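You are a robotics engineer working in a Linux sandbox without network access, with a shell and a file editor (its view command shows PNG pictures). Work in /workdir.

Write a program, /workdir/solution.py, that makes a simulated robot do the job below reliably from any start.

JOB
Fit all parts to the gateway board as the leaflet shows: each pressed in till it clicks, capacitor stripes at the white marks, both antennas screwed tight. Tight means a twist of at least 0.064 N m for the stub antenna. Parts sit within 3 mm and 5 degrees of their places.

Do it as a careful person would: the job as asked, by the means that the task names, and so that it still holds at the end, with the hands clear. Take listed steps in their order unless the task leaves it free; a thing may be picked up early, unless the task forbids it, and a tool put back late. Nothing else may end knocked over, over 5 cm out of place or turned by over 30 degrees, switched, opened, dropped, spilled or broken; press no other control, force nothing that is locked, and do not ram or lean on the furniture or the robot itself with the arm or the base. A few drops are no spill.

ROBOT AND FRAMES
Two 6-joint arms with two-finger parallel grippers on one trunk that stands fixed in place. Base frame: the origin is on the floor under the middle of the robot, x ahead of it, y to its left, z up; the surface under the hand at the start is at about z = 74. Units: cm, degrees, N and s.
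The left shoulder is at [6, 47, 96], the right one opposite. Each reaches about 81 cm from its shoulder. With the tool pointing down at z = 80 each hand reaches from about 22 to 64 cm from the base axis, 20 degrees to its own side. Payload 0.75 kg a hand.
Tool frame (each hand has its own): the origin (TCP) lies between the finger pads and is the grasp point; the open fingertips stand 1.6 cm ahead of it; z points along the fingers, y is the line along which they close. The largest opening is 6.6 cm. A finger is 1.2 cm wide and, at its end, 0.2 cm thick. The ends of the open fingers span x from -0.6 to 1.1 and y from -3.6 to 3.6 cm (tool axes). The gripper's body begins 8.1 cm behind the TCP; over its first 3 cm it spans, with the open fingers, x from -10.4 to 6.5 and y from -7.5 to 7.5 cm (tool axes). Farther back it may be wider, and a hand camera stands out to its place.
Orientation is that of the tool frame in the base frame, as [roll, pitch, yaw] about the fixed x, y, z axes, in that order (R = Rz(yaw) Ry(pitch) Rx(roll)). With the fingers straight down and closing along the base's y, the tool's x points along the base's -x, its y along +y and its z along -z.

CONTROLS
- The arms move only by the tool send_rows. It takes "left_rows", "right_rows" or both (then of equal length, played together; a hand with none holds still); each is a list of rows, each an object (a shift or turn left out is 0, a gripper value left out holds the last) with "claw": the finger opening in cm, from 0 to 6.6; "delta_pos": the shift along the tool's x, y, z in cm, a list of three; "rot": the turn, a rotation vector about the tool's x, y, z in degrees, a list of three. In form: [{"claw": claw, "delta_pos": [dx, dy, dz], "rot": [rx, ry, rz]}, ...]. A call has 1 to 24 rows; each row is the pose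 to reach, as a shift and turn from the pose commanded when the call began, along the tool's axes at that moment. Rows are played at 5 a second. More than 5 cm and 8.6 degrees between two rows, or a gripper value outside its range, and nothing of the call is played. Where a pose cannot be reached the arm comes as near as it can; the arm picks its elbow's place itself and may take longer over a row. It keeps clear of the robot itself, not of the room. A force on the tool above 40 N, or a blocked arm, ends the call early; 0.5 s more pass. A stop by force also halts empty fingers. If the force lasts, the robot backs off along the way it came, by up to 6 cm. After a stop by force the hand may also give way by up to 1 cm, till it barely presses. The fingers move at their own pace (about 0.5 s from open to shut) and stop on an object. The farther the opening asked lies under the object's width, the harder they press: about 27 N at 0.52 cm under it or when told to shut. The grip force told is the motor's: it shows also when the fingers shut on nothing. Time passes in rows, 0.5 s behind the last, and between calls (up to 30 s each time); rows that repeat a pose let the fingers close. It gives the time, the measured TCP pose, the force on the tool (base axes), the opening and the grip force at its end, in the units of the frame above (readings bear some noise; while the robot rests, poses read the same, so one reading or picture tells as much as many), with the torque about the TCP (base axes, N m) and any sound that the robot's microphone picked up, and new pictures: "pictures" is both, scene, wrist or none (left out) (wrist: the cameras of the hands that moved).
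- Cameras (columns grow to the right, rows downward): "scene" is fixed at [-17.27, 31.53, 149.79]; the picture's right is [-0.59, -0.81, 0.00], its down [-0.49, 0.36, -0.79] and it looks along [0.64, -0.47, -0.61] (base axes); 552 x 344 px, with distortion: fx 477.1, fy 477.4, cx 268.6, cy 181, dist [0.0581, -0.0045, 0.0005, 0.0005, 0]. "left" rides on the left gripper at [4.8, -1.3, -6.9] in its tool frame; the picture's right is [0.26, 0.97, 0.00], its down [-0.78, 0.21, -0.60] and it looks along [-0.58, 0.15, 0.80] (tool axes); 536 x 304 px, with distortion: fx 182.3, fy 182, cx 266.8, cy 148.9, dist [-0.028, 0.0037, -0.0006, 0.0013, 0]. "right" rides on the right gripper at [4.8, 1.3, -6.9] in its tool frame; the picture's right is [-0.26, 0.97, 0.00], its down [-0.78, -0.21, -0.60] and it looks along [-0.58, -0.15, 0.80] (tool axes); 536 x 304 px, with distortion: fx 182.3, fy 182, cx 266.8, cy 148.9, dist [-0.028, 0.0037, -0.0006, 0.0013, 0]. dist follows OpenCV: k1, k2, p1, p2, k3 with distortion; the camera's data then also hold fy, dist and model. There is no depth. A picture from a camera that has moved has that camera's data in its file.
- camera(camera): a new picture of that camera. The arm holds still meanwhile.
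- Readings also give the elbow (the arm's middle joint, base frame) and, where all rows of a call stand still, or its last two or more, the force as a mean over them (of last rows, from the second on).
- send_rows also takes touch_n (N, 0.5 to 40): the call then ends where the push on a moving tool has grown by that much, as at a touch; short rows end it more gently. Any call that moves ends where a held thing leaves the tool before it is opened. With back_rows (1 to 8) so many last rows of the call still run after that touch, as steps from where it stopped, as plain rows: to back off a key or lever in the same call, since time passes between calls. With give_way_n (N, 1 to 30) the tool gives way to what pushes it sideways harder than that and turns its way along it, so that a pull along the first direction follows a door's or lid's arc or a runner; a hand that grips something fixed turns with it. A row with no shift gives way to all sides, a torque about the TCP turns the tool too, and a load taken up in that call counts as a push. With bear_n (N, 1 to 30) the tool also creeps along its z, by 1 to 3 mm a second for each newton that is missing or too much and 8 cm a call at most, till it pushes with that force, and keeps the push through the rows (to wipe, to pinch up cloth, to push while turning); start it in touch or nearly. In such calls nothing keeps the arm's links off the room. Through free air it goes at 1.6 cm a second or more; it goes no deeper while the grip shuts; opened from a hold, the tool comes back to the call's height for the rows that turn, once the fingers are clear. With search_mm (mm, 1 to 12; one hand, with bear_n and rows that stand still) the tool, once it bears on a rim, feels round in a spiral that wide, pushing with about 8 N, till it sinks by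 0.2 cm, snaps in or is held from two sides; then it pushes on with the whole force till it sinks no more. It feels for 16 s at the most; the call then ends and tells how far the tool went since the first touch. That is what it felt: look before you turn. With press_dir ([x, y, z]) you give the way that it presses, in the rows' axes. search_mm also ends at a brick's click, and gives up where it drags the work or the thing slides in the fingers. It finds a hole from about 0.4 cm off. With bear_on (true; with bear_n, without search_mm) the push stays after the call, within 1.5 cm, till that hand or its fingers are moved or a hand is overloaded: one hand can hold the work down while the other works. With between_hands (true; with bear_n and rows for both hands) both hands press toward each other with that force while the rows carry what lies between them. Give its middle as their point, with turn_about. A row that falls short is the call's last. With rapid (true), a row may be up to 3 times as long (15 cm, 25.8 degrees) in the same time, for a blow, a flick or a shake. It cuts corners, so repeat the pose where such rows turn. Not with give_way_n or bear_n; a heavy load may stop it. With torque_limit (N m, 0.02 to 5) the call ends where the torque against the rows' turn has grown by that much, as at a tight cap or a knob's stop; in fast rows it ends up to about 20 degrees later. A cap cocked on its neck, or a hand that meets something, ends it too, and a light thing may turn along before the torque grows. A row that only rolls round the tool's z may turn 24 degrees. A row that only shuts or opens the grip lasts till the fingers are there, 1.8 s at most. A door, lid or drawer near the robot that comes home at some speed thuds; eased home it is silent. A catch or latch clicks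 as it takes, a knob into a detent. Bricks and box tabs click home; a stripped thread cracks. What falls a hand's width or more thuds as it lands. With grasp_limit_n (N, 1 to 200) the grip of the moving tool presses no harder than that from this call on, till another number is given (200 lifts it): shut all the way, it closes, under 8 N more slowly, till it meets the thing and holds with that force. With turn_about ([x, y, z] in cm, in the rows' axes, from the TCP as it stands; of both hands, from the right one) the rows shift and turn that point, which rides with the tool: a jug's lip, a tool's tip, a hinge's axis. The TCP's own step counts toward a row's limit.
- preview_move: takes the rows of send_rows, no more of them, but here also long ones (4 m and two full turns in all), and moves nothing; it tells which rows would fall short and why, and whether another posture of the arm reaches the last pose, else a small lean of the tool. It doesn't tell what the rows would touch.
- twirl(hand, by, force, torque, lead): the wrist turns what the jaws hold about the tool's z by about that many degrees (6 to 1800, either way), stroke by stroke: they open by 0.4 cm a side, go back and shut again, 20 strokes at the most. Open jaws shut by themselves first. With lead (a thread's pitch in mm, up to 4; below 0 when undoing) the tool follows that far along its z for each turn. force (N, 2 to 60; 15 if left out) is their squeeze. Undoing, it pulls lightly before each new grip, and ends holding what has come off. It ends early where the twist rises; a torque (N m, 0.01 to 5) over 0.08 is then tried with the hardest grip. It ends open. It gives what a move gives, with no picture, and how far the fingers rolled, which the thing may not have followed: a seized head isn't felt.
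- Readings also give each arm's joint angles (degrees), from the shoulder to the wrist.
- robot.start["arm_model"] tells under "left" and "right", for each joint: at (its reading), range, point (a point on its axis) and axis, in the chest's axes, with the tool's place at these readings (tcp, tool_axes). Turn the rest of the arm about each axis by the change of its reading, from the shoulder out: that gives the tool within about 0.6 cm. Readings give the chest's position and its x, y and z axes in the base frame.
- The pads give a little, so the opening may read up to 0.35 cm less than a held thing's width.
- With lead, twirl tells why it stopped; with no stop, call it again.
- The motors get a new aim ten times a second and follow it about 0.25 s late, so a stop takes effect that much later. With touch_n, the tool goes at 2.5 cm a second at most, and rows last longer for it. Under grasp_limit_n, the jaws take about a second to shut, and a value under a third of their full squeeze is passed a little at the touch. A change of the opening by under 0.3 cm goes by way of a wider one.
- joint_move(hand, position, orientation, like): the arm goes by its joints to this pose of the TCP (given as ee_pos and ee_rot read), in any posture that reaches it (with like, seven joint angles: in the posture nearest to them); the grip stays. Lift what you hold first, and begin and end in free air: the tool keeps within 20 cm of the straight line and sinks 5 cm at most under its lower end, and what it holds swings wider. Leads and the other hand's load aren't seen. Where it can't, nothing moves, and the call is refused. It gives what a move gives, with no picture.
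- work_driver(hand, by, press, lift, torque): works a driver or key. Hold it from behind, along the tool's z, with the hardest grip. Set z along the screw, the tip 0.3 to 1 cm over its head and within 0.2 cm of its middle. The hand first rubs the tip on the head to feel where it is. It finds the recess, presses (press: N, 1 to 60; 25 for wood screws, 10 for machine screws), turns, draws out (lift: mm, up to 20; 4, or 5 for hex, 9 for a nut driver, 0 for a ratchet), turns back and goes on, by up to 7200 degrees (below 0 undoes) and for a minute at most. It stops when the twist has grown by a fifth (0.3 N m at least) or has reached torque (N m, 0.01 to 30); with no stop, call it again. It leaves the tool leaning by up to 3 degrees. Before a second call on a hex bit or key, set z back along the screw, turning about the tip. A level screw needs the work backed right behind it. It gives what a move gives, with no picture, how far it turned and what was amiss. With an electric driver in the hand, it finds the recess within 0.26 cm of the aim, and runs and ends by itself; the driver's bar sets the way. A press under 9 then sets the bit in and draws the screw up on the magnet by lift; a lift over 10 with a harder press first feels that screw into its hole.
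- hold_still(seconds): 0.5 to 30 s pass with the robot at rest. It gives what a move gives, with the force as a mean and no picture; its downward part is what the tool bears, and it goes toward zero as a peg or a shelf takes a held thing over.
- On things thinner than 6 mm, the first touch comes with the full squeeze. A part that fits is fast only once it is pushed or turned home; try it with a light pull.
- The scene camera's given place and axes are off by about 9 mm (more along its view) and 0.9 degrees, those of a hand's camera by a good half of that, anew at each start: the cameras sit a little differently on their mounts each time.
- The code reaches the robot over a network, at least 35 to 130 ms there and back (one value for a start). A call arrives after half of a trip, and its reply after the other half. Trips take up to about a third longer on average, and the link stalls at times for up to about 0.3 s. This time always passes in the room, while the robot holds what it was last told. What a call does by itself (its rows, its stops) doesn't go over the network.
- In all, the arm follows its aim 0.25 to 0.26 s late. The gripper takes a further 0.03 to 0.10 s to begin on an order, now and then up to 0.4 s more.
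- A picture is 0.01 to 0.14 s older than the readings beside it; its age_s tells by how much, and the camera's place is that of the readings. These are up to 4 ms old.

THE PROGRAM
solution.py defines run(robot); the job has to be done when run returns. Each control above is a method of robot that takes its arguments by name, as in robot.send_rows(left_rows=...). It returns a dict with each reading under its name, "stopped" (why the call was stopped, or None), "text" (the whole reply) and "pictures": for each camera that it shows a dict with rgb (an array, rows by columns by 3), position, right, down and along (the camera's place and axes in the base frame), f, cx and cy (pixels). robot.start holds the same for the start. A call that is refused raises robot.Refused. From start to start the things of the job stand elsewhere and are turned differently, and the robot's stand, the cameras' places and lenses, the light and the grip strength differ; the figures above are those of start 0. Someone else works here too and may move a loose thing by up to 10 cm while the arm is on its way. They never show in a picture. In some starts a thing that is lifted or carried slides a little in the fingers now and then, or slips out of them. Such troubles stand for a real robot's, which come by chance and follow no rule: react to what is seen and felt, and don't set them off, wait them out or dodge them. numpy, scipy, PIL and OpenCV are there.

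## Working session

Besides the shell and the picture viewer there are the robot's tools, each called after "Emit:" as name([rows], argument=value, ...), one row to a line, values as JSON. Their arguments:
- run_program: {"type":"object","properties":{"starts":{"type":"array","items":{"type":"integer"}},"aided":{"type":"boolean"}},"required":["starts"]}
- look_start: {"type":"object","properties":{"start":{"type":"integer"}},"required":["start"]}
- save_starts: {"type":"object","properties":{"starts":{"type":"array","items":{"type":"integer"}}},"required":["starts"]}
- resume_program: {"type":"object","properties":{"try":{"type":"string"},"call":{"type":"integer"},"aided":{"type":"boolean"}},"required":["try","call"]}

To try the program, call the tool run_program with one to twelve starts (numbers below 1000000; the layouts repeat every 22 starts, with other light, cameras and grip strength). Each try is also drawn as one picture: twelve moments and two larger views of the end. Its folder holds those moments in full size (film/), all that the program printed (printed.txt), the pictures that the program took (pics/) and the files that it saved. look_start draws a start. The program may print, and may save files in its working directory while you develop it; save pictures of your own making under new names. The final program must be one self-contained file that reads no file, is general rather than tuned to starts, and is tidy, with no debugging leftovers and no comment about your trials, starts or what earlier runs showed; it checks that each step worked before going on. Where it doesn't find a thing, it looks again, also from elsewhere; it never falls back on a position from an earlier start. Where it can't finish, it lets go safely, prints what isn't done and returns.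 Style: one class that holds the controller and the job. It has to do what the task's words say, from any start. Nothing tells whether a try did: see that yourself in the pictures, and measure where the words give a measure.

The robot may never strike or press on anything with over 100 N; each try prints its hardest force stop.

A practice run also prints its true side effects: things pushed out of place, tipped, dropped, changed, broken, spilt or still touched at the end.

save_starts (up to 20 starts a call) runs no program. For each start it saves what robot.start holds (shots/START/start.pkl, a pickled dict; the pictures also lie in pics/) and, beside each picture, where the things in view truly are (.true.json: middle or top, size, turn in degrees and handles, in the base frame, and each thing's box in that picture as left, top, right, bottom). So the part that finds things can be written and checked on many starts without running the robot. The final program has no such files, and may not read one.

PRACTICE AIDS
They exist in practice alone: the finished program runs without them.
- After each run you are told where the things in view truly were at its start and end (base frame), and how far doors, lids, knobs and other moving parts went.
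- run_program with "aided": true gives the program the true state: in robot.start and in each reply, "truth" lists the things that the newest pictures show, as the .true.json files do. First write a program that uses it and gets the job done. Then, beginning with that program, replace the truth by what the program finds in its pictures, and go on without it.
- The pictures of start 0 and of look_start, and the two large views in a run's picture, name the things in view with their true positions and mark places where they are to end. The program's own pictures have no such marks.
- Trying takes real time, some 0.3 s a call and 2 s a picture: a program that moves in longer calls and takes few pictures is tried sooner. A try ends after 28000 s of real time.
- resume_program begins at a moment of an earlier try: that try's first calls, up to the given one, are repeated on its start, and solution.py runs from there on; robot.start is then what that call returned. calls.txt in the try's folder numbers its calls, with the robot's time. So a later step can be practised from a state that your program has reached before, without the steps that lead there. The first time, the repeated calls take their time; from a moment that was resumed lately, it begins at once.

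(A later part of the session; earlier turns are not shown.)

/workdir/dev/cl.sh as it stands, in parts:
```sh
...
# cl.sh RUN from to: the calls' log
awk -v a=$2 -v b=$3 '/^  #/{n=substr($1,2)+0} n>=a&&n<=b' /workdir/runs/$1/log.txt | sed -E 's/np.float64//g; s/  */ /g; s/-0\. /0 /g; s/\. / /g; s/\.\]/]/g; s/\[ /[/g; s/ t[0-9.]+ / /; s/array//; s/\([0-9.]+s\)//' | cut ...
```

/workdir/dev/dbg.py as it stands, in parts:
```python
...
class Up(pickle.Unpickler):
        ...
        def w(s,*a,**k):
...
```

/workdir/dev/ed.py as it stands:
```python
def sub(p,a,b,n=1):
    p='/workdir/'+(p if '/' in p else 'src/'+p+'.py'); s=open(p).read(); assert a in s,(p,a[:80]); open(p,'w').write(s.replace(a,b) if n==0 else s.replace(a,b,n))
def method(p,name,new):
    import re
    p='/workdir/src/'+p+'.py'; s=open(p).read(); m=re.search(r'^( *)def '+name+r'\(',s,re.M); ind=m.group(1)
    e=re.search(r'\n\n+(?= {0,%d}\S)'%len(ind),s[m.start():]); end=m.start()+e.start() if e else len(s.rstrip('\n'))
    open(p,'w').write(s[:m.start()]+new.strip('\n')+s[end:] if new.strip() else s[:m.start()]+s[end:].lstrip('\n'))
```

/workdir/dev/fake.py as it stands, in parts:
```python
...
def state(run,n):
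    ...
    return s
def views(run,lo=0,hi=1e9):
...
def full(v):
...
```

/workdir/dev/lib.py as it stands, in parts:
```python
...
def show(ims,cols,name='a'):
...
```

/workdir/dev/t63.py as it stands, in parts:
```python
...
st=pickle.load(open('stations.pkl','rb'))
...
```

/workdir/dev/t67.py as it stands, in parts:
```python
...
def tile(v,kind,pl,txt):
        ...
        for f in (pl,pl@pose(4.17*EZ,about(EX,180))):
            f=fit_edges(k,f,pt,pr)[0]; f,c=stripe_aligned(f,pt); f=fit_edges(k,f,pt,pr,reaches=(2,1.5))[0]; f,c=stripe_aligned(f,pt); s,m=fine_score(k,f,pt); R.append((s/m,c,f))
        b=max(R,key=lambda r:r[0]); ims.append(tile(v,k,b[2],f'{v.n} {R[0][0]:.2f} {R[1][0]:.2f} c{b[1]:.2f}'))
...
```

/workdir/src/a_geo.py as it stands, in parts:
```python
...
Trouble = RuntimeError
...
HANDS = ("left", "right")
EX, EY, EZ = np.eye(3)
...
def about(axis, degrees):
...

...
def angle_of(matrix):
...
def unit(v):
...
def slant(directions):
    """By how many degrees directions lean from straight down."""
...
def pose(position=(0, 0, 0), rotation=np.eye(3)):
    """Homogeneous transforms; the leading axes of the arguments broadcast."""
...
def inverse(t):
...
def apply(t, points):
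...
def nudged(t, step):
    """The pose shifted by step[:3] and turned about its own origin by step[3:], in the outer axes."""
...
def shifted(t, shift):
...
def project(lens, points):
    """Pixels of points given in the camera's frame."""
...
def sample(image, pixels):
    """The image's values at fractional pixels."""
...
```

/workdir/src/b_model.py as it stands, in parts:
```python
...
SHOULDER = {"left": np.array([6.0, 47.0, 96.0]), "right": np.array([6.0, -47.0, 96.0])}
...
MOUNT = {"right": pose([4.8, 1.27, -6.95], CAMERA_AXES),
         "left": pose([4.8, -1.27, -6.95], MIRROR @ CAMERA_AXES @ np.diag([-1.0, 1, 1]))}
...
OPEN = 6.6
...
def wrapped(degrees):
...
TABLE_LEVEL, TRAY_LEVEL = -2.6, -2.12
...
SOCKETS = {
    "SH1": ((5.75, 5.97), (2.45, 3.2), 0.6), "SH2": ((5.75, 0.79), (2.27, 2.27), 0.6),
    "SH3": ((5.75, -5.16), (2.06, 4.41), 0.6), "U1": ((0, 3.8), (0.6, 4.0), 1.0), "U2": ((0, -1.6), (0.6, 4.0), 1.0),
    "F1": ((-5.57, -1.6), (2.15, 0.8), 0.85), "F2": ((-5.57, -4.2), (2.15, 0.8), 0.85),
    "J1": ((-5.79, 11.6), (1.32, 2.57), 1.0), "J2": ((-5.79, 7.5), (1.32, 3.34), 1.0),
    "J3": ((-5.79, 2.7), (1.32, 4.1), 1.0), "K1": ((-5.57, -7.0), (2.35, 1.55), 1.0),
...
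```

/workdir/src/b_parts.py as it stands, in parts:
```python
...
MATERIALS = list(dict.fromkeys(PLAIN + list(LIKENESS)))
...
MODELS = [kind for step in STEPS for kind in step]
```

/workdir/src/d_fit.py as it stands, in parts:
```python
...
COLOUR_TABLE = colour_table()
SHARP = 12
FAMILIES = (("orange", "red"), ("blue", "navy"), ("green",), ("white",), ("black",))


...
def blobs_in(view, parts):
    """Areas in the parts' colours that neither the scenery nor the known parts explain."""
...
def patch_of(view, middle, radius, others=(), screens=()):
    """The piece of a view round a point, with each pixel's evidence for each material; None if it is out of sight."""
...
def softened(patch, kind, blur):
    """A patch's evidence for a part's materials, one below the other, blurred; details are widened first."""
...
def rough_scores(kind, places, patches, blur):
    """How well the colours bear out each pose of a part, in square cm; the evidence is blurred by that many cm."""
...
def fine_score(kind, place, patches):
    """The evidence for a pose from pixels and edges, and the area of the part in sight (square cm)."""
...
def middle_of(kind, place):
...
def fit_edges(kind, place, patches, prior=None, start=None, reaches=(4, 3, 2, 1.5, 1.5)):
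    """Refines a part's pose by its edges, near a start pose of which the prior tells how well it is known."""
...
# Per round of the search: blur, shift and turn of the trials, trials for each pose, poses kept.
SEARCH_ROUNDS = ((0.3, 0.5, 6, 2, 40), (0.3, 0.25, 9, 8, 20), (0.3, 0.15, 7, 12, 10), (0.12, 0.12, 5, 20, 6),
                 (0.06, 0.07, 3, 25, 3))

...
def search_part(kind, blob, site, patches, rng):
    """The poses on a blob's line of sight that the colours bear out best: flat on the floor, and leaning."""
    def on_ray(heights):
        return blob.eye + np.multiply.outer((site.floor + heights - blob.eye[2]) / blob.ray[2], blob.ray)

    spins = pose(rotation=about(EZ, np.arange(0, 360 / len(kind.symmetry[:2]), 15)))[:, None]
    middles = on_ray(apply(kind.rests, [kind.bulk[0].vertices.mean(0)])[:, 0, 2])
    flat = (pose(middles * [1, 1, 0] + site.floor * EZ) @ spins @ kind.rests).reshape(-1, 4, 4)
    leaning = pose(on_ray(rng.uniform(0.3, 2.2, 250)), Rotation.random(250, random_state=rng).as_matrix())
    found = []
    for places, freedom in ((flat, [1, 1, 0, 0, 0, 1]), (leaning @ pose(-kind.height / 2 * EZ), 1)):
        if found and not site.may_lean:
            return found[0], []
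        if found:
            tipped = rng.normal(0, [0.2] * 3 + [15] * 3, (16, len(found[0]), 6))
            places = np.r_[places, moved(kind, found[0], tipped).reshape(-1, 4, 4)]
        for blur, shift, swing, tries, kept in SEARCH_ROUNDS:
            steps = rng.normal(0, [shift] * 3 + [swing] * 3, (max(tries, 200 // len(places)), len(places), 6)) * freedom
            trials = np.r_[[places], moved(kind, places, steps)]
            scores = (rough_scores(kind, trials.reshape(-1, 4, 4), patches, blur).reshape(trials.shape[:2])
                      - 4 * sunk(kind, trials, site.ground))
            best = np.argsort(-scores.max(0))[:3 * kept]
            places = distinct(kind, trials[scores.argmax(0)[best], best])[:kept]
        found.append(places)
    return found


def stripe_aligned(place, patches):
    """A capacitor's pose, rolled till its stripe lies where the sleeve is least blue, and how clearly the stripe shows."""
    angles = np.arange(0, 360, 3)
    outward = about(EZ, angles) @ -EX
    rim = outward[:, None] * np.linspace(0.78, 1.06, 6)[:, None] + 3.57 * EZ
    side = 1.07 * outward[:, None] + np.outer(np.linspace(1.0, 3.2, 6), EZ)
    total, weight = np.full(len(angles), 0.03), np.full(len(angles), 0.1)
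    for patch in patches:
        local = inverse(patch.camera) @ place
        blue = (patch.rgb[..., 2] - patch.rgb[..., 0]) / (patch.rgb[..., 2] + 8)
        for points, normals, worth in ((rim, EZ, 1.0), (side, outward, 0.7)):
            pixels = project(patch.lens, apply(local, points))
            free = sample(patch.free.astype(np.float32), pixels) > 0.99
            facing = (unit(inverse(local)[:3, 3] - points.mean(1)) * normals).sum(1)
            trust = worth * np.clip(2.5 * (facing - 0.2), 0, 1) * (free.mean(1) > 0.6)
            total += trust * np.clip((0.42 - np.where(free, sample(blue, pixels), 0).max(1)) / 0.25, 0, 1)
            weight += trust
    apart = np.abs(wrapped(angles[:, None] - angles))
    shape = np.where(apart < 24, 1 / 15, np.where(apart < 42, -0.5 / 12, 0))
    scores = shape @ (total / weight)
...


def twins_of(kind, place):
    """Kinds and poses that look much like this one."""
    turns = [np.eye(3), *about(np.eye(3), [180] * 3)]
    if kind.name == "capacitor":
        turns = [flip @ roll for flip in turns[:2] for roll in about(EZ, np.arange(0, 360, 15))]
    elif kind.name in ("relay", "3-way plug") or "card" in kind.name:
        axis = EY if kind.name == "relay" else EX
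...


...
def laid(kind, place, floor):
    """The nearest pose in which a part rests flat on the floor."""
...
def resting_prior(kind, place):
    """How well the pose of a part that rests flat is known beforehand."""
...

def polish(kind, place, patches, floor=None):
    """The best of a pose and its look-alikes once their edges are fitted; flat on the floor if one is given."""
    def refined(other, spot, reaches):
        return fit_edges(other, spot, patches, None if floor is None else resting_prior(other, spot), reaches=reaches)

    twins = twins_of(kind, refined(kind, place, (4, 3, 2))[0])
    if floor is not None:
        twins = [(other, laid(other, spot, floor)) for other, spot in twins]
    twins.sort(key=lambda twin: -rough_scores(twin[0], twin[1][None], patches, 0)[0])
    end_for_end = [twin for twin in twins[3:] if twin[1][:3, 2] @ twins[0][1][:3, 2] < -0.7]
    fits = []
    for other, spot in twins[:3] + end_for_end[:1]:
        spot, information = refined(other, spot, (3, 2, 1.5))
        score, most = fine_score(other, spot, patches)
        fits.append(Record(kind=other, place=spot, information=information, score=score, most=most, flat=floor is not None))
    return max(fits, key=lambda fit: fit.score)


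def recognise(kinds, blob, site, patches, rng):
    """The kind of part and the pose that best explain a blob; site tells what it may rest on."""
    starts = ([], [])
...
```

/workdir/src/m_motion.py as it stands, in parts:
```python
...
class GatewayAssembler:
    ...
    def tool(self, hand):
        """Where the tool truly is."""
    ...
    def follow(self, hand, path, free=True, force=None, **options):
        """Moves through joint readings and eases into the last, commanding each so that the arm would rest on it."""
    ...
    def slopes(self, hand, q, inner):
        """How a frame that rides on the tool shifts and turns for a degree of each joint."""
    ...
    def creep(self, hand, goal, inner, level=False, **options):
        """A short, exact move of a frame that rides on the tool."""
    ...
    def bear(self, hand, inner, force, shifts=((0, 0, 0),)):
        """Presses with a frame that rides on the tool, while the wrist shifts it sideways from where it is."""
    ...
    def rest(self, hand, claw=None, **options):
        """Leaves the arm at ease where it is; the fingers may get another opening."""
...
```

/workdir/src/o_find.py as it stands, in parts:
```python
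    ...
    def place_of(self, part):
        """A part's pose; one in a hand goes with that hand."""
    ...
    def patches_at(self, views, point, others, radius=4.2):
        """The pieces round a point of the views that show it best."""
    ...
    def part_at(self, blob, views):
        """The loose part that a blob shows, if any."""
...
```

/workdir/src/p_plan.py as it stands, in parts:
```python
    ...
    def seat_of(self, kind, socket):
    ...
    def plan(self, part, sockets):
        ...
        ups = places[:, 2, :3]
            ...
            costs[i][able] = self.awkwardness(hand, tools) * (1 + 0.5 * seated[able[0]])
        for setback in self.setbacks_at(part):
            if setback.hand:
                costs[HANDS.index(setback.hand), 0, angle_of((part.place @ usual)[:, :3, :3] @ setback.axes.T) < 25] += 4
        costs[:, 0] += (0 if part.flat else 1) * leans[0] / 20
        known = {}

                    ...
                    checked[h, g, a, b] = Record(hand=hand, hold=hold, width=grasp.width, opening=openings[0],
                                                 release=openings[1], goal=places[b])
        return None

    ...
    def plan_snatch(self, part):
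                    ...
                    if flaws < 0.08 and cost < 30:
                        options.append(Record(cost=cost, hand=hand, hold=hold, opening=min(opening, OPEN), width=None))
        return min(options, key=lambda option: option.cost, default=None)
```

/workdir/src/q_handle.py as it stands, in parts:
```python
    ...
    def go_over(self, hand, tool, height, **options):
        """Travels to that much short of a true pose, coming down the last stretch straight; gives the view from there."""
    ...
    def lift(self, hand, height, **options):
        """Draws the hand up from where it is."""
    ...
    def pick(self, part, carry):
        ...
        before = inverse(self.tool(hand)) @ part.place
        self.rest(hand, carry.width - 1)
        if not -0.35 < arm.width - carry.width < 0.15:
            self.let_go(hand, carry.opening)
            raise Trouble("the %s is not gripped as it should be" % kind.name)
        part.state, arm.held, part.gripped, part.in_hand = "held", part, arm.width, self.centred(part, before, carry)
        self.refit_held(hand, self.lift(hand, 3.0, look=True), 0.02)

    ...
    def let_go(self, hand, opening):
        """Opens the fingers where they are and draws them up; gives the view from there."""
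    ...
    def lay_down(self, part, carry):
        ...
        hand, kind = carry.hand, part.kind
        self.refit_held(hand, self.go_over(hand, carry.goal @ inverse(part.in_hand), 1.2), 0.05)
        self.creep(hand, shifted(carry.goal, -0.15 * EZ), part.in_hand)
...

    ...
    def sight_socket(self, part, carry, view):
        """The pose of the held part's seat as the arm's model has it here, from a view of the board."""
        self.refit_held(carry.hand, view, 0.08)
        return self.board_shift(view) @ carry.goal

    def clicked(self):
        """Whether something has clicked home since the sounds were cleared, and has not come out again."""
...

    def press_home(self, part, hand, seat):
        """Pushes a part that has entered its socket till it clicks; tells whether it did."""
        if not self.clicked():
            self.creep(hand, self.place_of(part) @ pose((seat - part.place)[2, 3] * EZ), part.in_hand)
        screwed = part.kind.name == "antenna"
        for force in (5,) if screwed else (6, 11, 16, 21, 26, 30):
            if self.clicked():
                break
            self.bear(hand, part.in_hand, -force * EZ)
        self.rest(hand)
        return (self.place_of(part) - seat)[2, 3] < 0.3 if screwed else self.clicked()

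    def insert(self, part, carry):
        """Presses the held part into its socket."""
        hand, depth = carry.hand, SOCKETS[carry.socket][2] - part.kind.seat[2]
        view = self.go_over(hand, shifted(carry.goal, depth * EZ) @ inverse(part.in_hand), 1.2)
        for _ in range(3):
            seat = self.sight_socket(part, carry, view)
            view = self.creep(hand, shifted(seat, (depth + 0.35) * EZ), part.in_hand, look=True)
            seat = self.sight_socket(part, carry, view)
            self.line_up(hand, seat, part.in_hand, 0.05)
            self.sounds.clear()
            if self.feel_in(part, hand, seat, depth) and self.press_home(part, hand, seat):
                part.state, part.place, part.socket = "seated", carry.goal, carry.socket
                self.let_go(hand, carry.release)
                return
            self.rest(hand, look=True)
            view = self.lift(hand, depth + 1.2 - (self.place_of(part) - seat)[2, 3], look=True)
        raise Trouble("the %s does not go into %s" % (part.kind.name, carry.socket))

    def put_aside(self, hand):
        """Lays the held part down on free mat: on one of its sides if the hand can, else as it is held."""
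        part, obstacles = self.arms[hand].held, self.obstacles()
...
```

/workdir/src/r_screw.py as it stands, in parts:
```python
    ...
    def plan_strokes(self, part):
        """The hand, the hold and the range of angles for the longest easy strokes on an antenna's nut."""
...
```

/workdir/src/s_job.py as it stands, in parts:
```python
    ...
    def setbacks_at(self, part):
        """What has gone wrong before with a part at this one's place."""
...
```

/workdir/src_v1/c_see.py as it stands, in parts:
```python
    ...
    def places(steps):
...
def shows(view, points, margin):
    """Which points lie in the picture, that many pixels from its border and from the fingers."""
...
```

View /workdir/v/a.png

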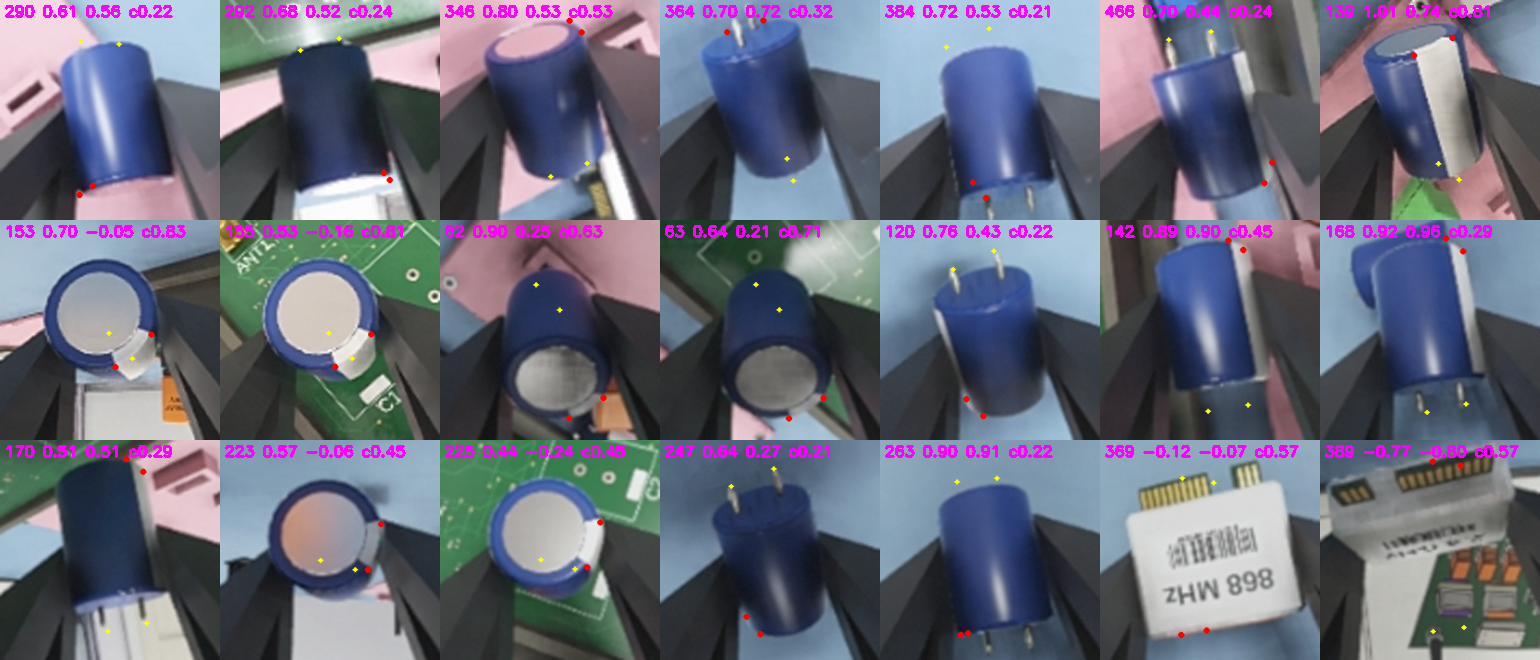

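```bash
cd /workdir; python - <<'E'
import sys; sys.path.insert(0,'dev')
from ed import *
method('d_fit','stripe_aligned','''
def greyness(place, patches, spots, normals):
    """For each row of spots on a capacitor, how far even the bluest lacks the sleeve's blue (0 to 1), and how well it is seen."""
    total, weight = 0, 1e-6
    for patch in patches:
        local = inverse(patch.camera) @ place
        pixels = project(patch.lens, apply(local, spots))
        free, rgb = sample(patch.free.astype(np.float32), pixels) > 0.99, sample(patch.rgb, pixels)
        blue = np.where(free, (rgb[..., 2] - rgb[..., 0]) / (rgb[..., 2] + 8), 0).max(1)
        facing = (unit(inverse(local)[:3, 3] - spots.mean(1)) * normals).sum(1)
        trust = np.clip(2.5 * (facing - 0.15), 0, 1) * (free.mean(1) > 0.6)
        total, weight = total + trust * np.clip((0.42 - blue) / 0.22, 0, 1), weight + trust
    return np.array([total, weight])


def capacitor_aligned(place, patches):
    """A capacitor's pose, turned so that its bare top and its stripe lie where it is not blue, and how clearly the stripe shows."""
    angles = np.arange(0, 360, 3)
    outward = about(EZ, angles) @ -EX
    radii = outward[:, None] * np.linspace(0, 1, 6)[:, None]
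    ends = [place, place @ pose(4.17 * EZ, about(EX, 180))]
    bare = [greyness(end, patches, 0.4 * radii + 3.57 * EZ, EZ).mean(1) @ (1, -0.3) for end in ends]
    place = ends[int(bare[1] > bare[0] + 0.05)]
    grey, seen = (greyness(place, patches, 0.78 * outward[:, None] + 0.28 * radii + 3.57 * EZ, EZ) + [[0.03], [0.1]]
                  + 0.7 * greyness(place, patches, 1.07 * outward[:, None] + np.outer(np.linspace(1, 3.2, 6), EZ), outward))
    apart = np.abs(wrapped(angles[:, None] - angles))
    scores = np.where(apart < 24, 1 / 15, np.where(apart < 42, -0.5 / 12, 0)) @ (grey / seen)
    return place @ pose(rotation=about(EZ, angles[scores.argmax()])), scores.max()
''')
sub('d_fit','''    if kind.name == "capacitor":
        turns = [flip @ roll for flip in turns[:2] for roll in about(EZ, np.arange(0, 360, 15))]
    elif kind.name in''','''    if kind.name in''')
method('d_fit','polish','''
def polish(kind, place, patches, floor=None):
    """The best of a pose and its look-alikes once their edges are fitted; flat on the floor if one is given."""
    def refined(other, spot, reaches):
        return fit_edges(other, spot, patches, None if floor is None else resting_prior(other, spot), reaches=reaches)[0]

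    twins = twins_of(kind, refined(kind, place, (4, 3, 2)))
    if kind.name == "capacitor":
        twins = [(kind, capacitor_aligned(spot, patches)[0]) for _, spot in twins[:2]]
    if floor is not None:
        twins = [(other, laid(other, spot, floor)) for other, spot in twins]
    twins.sort(key=lambda twin: -rough_scores(twin[0], twin[1][None], patches, 0)[0])
    end_for_end = [twin for twin in twins[3:] if twin[1][:3, 2] @ twins[0][1][:3, 2] < -0.7]
    fits = []
    for other, spot in twins[:3] + end_for_end[:1]:
        spot = refined(other, spot, (3, 2, 1.5))
        score, most = fine_score(other, spot, patches)
        fits.append(Record(kind=other, place=spot, score=score, most=most, flat=floor is not None))
    return max(fits, key=lambda fit: fit.score)
''')
E
cd dev; cat > t68.py <<'E'
from fake import *
from t67 import tile
import sys,io
ims=[]
for run in sys.argv[1:]:
    s=state(run,max(int(os.path.basename(f)[:-4]) for f in glob.glob(f'/workdir/runs/{run}/st/*'))); prev=None; done=[]
    for v in views(run):
        if 'examine' in v.tag and prev is not None and 'examine' in prev.tag and v.n-prev.n<4:
            V=[full(prev),full(v)]
            for p in v.parts:
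                m=middle_of(p.kind,p.place)
                if p.kind.name=='capacitor' and p.state=='loose' and all(shows(w,m,15) and np.linalg.norm(w.camera[:3,3]-m)<17.5 for w in V) and not any(np.abs(m-d).max()<.02 for d in done):
                    done.append(m); s.parts=[o for o in v.parts if o is not p and o.state!='held']; s.station=v.station
                    bl=[b for w in V for b in blobs_in(w,s.parts) if 'navy' in b.colours and np.linalg.norm(b.point-m)<3]
                    q=s.part_at(max(bl,key=lambda b:b.worth),V) if bl else None
                    if q is None or q.kind.name!='capacitor': print(run,v.n,q and q.kind.name); continue
                    c=capacitor_aligned(q.place,s.patches_at(V,m,s.parts))[1]
                    ims+=[cv2.resize(tile(w,q.kind,q.place,f'{run[-1]} {w.n} {q.match:.2f} c{c:.2f}'),(190,190),interpolation=cv2.INTER_AREA) for w in V]
            prev=None
        else: prev=v
show(ims[:48],8)
E
python t68.py 018_start2 018_start3 018_start4 018_start0
```

```text
(no output)
```

View /workdir/v/a.png

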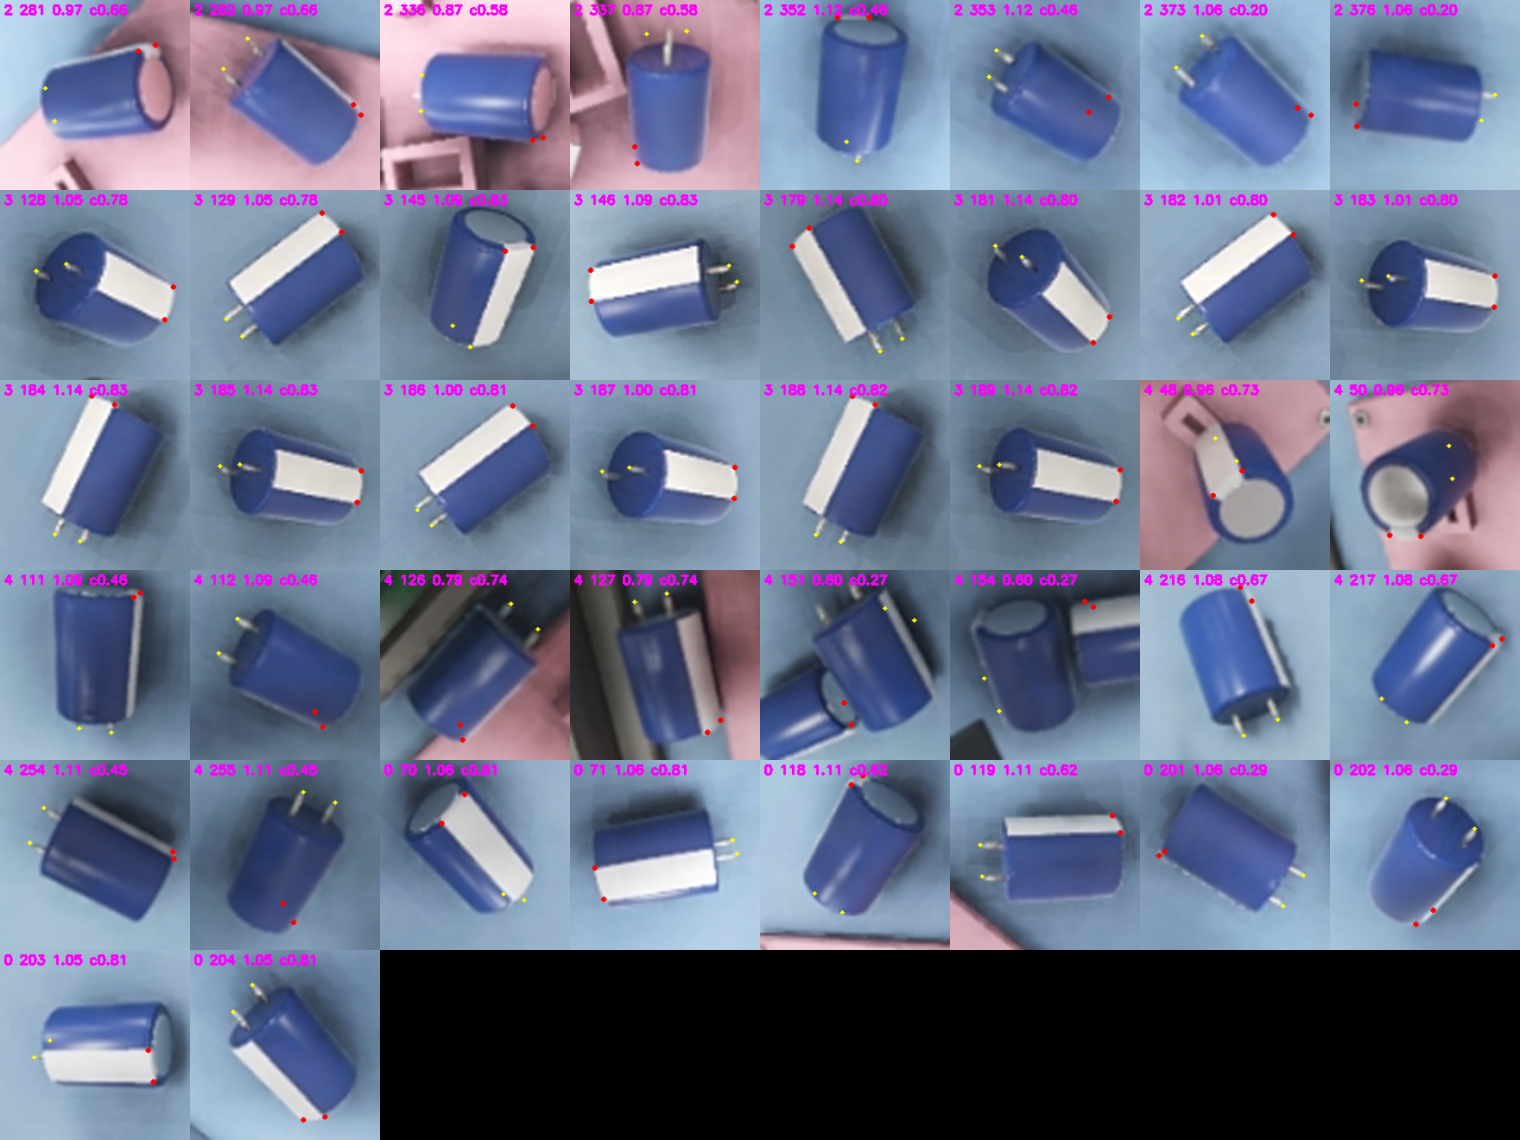

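```bash
cd /workdir; python - <<'E'
import sys; sys.path.insert(0,'dev')
from ed import *
sub('d_fit','''    return place @ pose(rotation=about(EZ, angles[scores.argmax()])), scores.max()''','''    pins = np.zeros(len(angles))
    for patch in patches:
        local = inverse(patch.camera) @ place
        if unit(inverse(local)[:3, 3])[2] < 0.35:
            pixels = project(patch.lens, apply(local, 0.5 * outward[:, None] + np.outer([0.05, 0.15, 0.25, 0.35], EZ)))
            pins += sample(softened(patch, CAPACITOR, 0.06), pixels + (0, len(patch.rgb) * (len(CAPACITOR.samples.palette) - 1))).mean(1)
    best = np.argmax(scores + 0.06 * (pins + np.roll(pins, len(angles) // 2)))
    return place @ pose(rotation=about(EZ, angles[best])), scores[best]''')
sub('d_fit','''            pins += sample(softened(patch, CAPACITOR, 0.06), pixels + (0, len(patch.rgb) * (len(CAPACITOR.samples.palette) - 1))).mean(1)''','''            pins += sample(cv2.GaussianBlur(patch.evidence[..., MATERIALS.index("pin")], (0, 0), 0.8), pixels).mean(1)''')
sub('d_fit','''steps = rng.normal(0, [shift] * 3 + [swing] * 3, (max(tries, 200 // len(places)), len(places), 6)) * freedom''','''steps = rng.standard_t(3, (max(tries, 200 // len(places)), len(places), 6)) * np.repeat([shift, swing], 3) * freedom''')
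sub('d_fit','''((0.3, 0.5, 6, 2, 40), (0.3, 0.25, 9, 8, 20), (0.3, 0.15, 7, 12, 10), (0.12, 0.12, 5, 20, 6),
                 (0.06, 0.07, 3, 25, 3))''','''((0.3, 0.45, 5, 3, 40), (0.3, 0.22, 8, 8, 20), (0.3, 0.13, 6, 12, 10), (0.12, 0.1, 4, 20, 6),
                 (0.06, 0.06, 2.5, 25, 3))''')
sub('dev/t68.py','show(ims[:48],8)','show([i for k,i in enumerate(ims) if k<8 or 24<=k<32 or k in(32,33,38,39)],8)')
E
cd dev; python t68.py 018_start2 018_start3 018_start4 018_start0; grep -h -E "^(STROKE|strokes|STOP)" ../runs/018_start1/log.txt ../runs/018_start9/log.txt | sed -E 's/np.float64//g; s/  */ /g' | cut -c1-190
```

```text
strokes right [160 -16] [ 0. 0. -1.]
STROKE 0 w 1.29 z [ 5.79 -11.92 0.72] [ 6.16 -12.07 0.66] [(0.12, (0.41), 7), (0.1, (0.05), 6), (0.12, (0.07), 2)] [] []
STROKE 1 w 1.29 z [ 5.82 -11.97 0.7 ] [ 6.12 -12.07 0.64] [(0.12, (0.46), 6), (0.05, (0.39), 6), (0.12, (0.41), 0)] [] []
STROKE 2 w 1.28 z [ 5.83 -11.98 0.47] [ 6.1 -12.05 0.42] [(0.11, (0.38), 4), (0.07, (0.35), 2), (0.08, (0.29), 0)] [] []
STROKE 3 w 1.28 z [ 5.8 -11.93 0.59] [ 6.08 -12.05 0.53] [(0.1, (0.32), 4), (0.1, (0.44), 5), (0.09, (0.42), 0)] [] []
STROKE 4 w 1.22 z [ 5.93 -11.96 0.63] [ 6.02 -11.98 0.56] [(0.13, (0.17), 7), (0.14, (0.53), 4), (0.12, (0.42), 1)] [] []
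STROKE 5 w 1.23 z [ 5.87 -12. 0.31] [ 6.08 -12.05 0.44] [(0.12, (0.42), 1), (0.13, (0.43), 2), (0.11, (0.48), 1)] [] []
STROKE 6 w 1.21 z [ 5.92 -11.98 0.5 ] [ 5.97 -12.03 0.41] [(0.08, (0.3), 6), (0.32, (0.69), 4), (0.31, (0.92), 1)] [] []
STROKE 7 w 1.28 z [ 5.89 -11.98 0.58] [ 5.89 -11.99 0.43] [(0.08, (0.1), 5), (0.45, (0.92), 5), (0.27, (0.36), 2)] [] []
STROKE 8 w 1.27 z [ 5.88 -11.98 0.68] [ 5.96 -12.01 0.48] [(0.17, (0.81), 4), (0.35, (1.4), 6), (0.38, (0.69), 1)] [] []
STROKE 9 w 1.29 z [ 5.97 -11.97 0.68] [ 5.91 -11.99 0.48] [(0.22, (0.8), 6), (0.3, (0.32), 5), (0.38, (1.2), 1)] [] []
STROKE 10 w 1.27 z [ 5.83 -11.97 0.54] [ 7.43 -12.49 1.45] [(0.12, (0.22), 3), (0.22, (0.68), 1), (-0.02, (0.2), 0)] [] []
STROKE 11 w 1.3 z [ 5.79 -11.95 0.77] [ 6. -12.05 0.51] [(0.1, (0.22), 6), (0.4, (0.98), 6), (0.34, (1.0), 2)] [] []
STROKE 12 w 1.28 z [ 5.78 -11.95 0.67] [ 7.27 -12.4 1.02] [(0.14, (0.42), 5), (0.19, (0.6), 0), (-0.02, (0.21), -1)] [] []
STROKE 13 w 1.29 z [ 5.95 -12. 0.54] [ 5.94 -11.99 0.41] [(0.09, (0.16), 5), (0.33, (0.57), 4), (0.25, (0.57), 2)] [] []
strokes right [168 -8] [ 0. 0. -1.]
```

View /workdir/v/a.png

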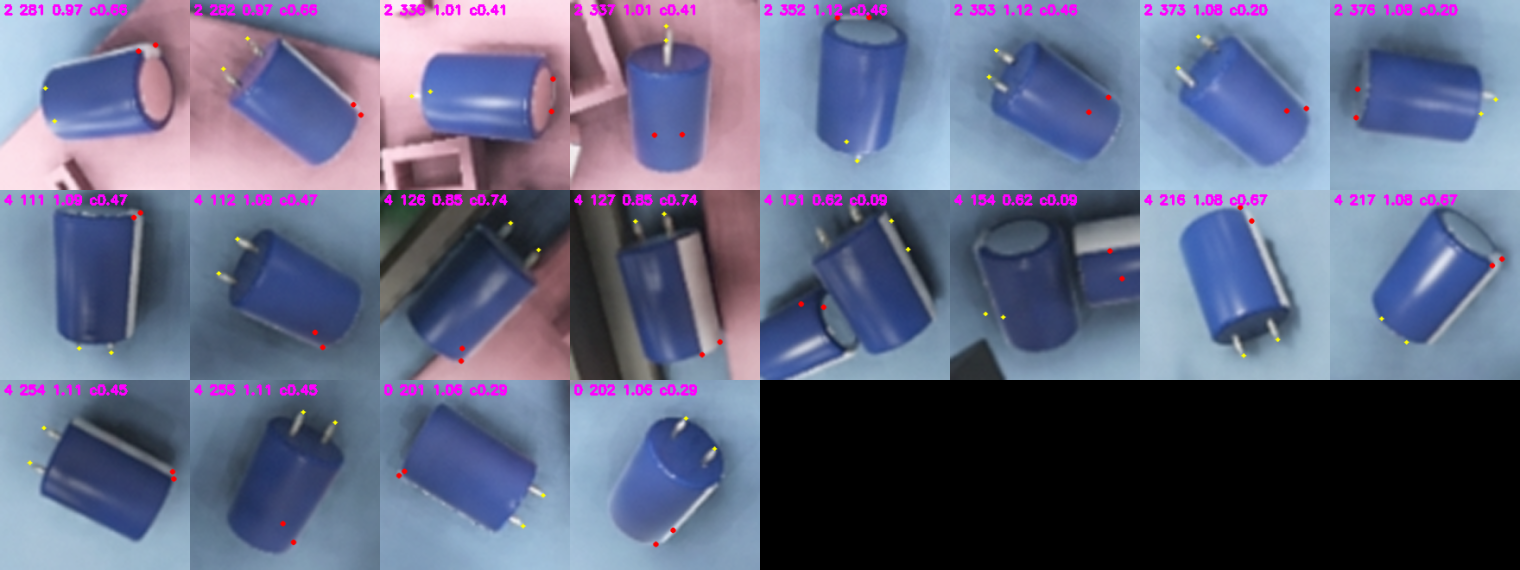

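```bash
cd /workdir; python - <<'E'
import sys; sys.path.insert(0,'dev')
from ed import *
method('m_motion','line_up','''
    def line_up(self, hand, goal, inner, tolerance, way=EZ):
        """Brings a frame that rides on the tool onto the line that runs this way through its goal, at the height that it has."""
        for attempt in range(4):
            error = (goal - self.tool(hand) @ inner)[:3, 3]
            drop = way * error[2] / way[2]
            if np.linalg.norm(error - drop) < tolerance * (1 + attempt / 2):
                break
            self.creep(hand, shifted(goal, -drop), inner, level=np.linalg.norm(error - drop) < 0.35)

    def touch_down(self, hand, goal, inner, beyond):
        """Lowers a frame on the tool through its goal and that much farther, by the shoulder alone, whose arc is known exactly."""
        arm = self.arms[hand]
        arc = self.slopes(hand, arm.q, inner)[:3, 1]
        self.line_up(hand, goal, inner, 0.04, arc)
        drop = (goal - self.tool(hand) @ inner)[2, 3] - beyond
        self.follow(hand, [arm.q + np.eye(6)[1] * drop / arc[2]], False)
''')
method('q_handle','centred','''
    def centred(self, part, in_hand):
        """A part's pose in the hand once the fingers have squared it up."""
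        faces = part.kind.bulk[0].planes[:, :3] @ in_hand[:3, :3].T
        closing = faces[faces[:, 1].argmax()]
        if part.kind.cylinder and abs(in_hand[1, 2]) < 0.7:
            closing = unit(EY - in_hand[1, 2] * in_hand[:3, 2])
        middle = pose(part.kind.bulk[0].vertices.mean(0))
        squaring = np.degrees(np.cross(closing, EY))
        return nudged(in_hand @ middle, np.r_[-(in_hand @ middle)[1, 3] * EY, squaring]) @ inverse(middle)
''')
sub('q_handle','''        self.rest(hand, carry.width - 1)
        if not -0.35 < arm.width - carry.width < 0.15:
            self.let_go(hand, carry.opening)
            raise Trouble("the %s is not gripped as it should be" % kind.name)
        part.state, arm.held, part.gripped, part.in_hand = "held", part, arm.width, self.centred(part, before, carry)
        self.refit_held(hand, self.lift(hand, 3.0, look=True), 0.02)''','''        self.rest(hand, 0 if carry.rough else carry.width - 1)
        if not (arm.width > 0.6 * carry.width if carry.rough else -0.35 < arm.width - carry.width < 0.15):
            self.let_go(hand, carry.opening)
            raise Trouble("the %s is not gripped as it should be" % kind.name)
        part.state, arm.held, part.gripped, part.in_hand = "held", part, arm.width, self.centred(part, before)
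        match = self.refit_held(hand, self.lift(hand, 3.0, look=True))
        if not carry.rough and (match < 0 or angle_of(part.in_hand[:3, :3] @ carry.hold[:3, :3]) > 20):
            raise Trouble("the %s does not sit in the hand as planned" % kind.name)''')
method('q_handle','refit_held','''
    def refit_held(self, hand, view, doubt=0.02):
        """Measures anew how a part sits in the hand (a new pose must match by that much better); gives the match."""
        part = self.arms[hand].held
        kind, place, axes = part.kind, view.tool @ part.in_hand, np.kron(np.eye(2), view.tool[:3, :3])
        prior = axes @ np.diag(1 / np.square([0.15, 0.07, 0.15, 0.7, 2, 0.7])) @ axes.T
        patches = [patch_of(view, middle_of(kind, place), 3.2)]
        if kind.name == "capacitor":
            prior = free_to_roll(prior, place)
            turned, part.stripe = capacitor_aligned(fit_edges(kind, place, patches, prior)[0], patches)
            place = turned if part.stripe > CLEAR_STRIPE else place
        fitted = fit_edges(kind, place, patches, prior)[0]
        (old, most), (new, _) = (fine_score(kind, spot, patches) for spot in (place, fitted))
        part.in_hand = inverse(view.tool) @ (fitted if new > old + doubt * most else place)
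        return max(old, new) / max(most, 0.1)
''')
method('d_fit','resting_prior','''
def free_to_roll(prior, place):
    """The prior for a pose, eased for turns about the part's own axis."""
    off_axis = np.eye(6) - np.outer(np.r_[0, 0, 0, place[:3, 2]], np.r_[0, 0, 0, place[:3, 2]])
    return off_axis @ prior @ off_axis + (np.eye(6) - off_axis) / 60


def resting_prior(kind, place):
    """How well the pose of a part that rests flat is known beforehand."""
    prior = np.diag(1 / np.square([0.5, 0.5, 0.07, 0.5, 0.5, 10]))
    return free_to_roll(prior, place) if kind.name == "capacitor" else prior
''')
sub('d_fit','SHARP = 12\n','SHARP = 12\nCLEAR_STRIPE = 0.35\n')
sub('q_handle','''self.go_over(hand, carry.goal @ inverse(part.in_hand), 1.2), 0.05)''','''self.go_over(hand, carry.goal @ inverse(part.in_hand), 1.2))''')
sub('q_handle','''self.refit_held(carry.hand, view, 0.08)''','''self.refit_held(carry.hand, view, 0.04)''')
method('q_handle','feel_in','''
    def feel_in(self, part, hand, seat, depth, spots):
        """Sets the held part on these spots round its socket's mouth till it sinks in; tells whether it did."""
        for spot in spots:
            mouth = nudged(seat, spot + depth * np.eye(6)[2])
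            if spot.any():
                self.creep(hand, shifted(mouth, 0.35 * EZ), part.in_hand)
            self.touch_down(hand, mouth, part.in_hand, 0.4)
            for force in (4, 8):
                self.bear(hand, part.in_hand, -force * EZ)
                if self.clicked() or (self.place_of(part) - mouth)[2, 3] < -0.3:
                    return True
        return False
''')
method('q_handle','press_home','''
    def press_home(self, part, hand, seat):
        """Pushes a part that has entered its socket till it clicks; tells whether it did."""
        if not self.clicked():
            self.creep(hand, shifted(self.place_of(part), (seat - part.place)[2, 3] * EZ), part.in_hand)
        screwed = part.kind.name == "antenna"
        for force in (5,) if screwed else (7, 12, 16, 20, 24, 28):
            if self.clicked() or (self.place_of(part) - seat)[2, 3] < -0.5:
                break
            self.bear(hand, part.in_hand, -force * EZ)
        self.rest(hand)
        return (self.place_of(part) - seat)[2, 3] < 0.3 if screwed else self.clicked()
''')
method('q_handle','insert','''
    def insert(self, part, carry):
        """Presses the held part into its socket."""
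        hand, depth = carry.hand, SOCKETS[carry.socket][2] - part.kind.seat[2]
        view = self.go_over(hand, shifted(carry.goal, depth * EZ) @ inverse(part.in_hand), 1.2)
        for radius in (0.13, 0.24, 0.18):
            seat = self.sight_socket(part, carry, view)
            view = self.creep(hand, shifted(seat, (depth + 0.4) * EZ), part.in_hand, look=True)
            seat = self.sight_socket(part, carry, view)
            if part.kind.name == "capacitor" and part.stripe < CLEAR_STRIPE:
                raise Trouble("the capacitor's stripe cannot be made out")
            ring = about(EZ, self.rng.uniform(0, 360) + np.arange(0, 360, 60)) @ (radius * EX)
            self.sounds.clear()
            if self.feel_in(part, hand, seat, depth, np.pad(ring, ((1, 0), (0, 3)))) and self.press_home(part, hand, seat):
                part.state, part.place, part.socket = "seated", carry.goal, carry.socket
                self.let_go(hand, carry.release)
                return
            view = self.lift(hand, depth + 1.2 - (self.place_of(part) - seat)[2, 3], look=True)
        raise Trouble("the %s does not go into %s" % (part.kind.name, carry.socket))
''')
sub('p_plan','''        for setback in self.setbacks_at(part):
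            if setback.hand:
                costs''','''        if kind.name == "capacitor":
            top_in_sight = unit((usual @ MOUNT["right"])[:, :3, 3] - kind.height * EZ)[:, 2] > 0.55
            costs[:, seated[:, None] & ~top_in_sight] = np.inf
        for setback in self.setbacks_at(part):
            if setback.hand:
                costs''')
sub('p_plan','''release=openings[1], goal=places[b])''','''release=openings[1], goal=places[b], rough=False)''')
sub('p_plan','''                        options.append(Record(cost=cost, hand=hand, hold=hold, opening=min(opening, OPEN), width=None))''','''                        options.append(Record(cost=cost, hand=hand, hold=hold, opening=min(opening, OPEN), rough=True,
                                              width=np.ptp(kind.bulk[0].vertices, axis=0)[np.abs(hold[:3, 1]).argmax()]))''')
E
cd dev; cat > t69.py <<'E'
from fake import *
from t63 import st
s=state('018_start0',52)
for a in s.arms.values(): a.base=np.eye(4); a.held=None
for n in range(20):
    s.station=st[n]; s.leaflet=s.station@pose([20.5,0,TABLE_LEVEL]); s.parts=[Record(kind=k,place=s.seat_of(k,so),state='seated',socket=so) for k in MODELS for so in k.sockets]; o=[]
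    for p in s.parts[-2:]:
        t0=time.time()
        try: k=s.plan_strokes(p); o.append(f"{p.socket} r{min(np.linalg.norm((p.place[:3,3]-SHOULDER[h])[:2]) for h in HANDS):.0f} {k.hand[0]} lean{slant(k.hold[:3,2])*np.sign(k.hold[0,2]):.0f} {np.ptp(k.angles)} c{k.cost:.1f} {time.time()-t0:.1f}s")
        except Trouble as e: o.append('NONE')
    print(n,*o)
E
python t69.py
```

```text
0 ANT1 r65 r lean24 80 c13.7 0.1s ANT2 r56 r lean0 176 c7.5 0.2s
1 ANT1 r56 r lean0 176 c7.5 0.2s ANT2 r48 r lean0 176 c6.4 0.3s
2 ANT1 r55 r lean0 176 c7.4 0.2s ANT2 r48 r lean0 176 c6.4 0.2s
3 ANT1 r62 r lean24 112 c11.5 0.2s ANT2 r51 r lean0 176 c6.6 0.3s
4 ANT1 r61 r lean24 128 c10.5 0.2s ANT2 r53 r lean0 176 c7.0 0.2s
5 ANT1 r57 r lean0 176 c7.7 0.2s ANT2 r51 r lean0 176 c6.7 0.2s
6 ANT1 r56 r lean0 176 c7.6 0.2s ANT2 r49 r lean0 176 c6.4 0.2s
7 ANT1 r63 r lean24 112 c11.7 0.1s ANT2 r51 r lean0 176 c6.5 0.2s
8 ANT1 r56 r lean0 176 c7.6 0.2s ANT2 r49 r lean0 176 c6.4 0.3s
9 ANT1 r58 r lean15 160 c8.7 0.3s ANT2 r48 r lean0 176 c6.4 0.3s
10 ANT1 r61 r lean24 128 c10.8 0.2s ANT2 r53 r lean0 176 c7.0 0.2s
11 ANT1 r66 l lean24 64 c16.4 0.1s ANT2 r54 r lean0 176 c7.2 0.2s
12 ANT1 r67 l lean40 32 c22.1 0.2s ANT2 r54 r lean0 176 c7.1 0.2s
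13 ANT1 r65 r lean24 64 c15.0 0.1s ANT2 r57 r lean0 176 c7.7 0.2s
14 ANT1 r64 l lean24 80 c13.1 0.2s ANT2 r54 r lean0 176 c7.1 0.2s
15 ANT1 r61 r lean24 112 c11.0 0.1s ANT2 r50 r lean0 176 c6.5 0.2s
16 ANT1 r64 l lean24 80 c13.1 0.2s ANT2 r54 r lean0 176 c7.2 0.2s
17 ANT1 r62 r lean24 112 c11.1 0.2s ANT2 r50 r lean0 176 c6.5 0.3s
18 ANT1 r63 r lean24 96 c12.5 0.2s ANT2 r54 r lean0 176 c7.1 0.3s
19 ANT1 r54 r lean0 176 c7.2 0.3s ANT2 r47 r lean0 176 c6.4 0.3s
```

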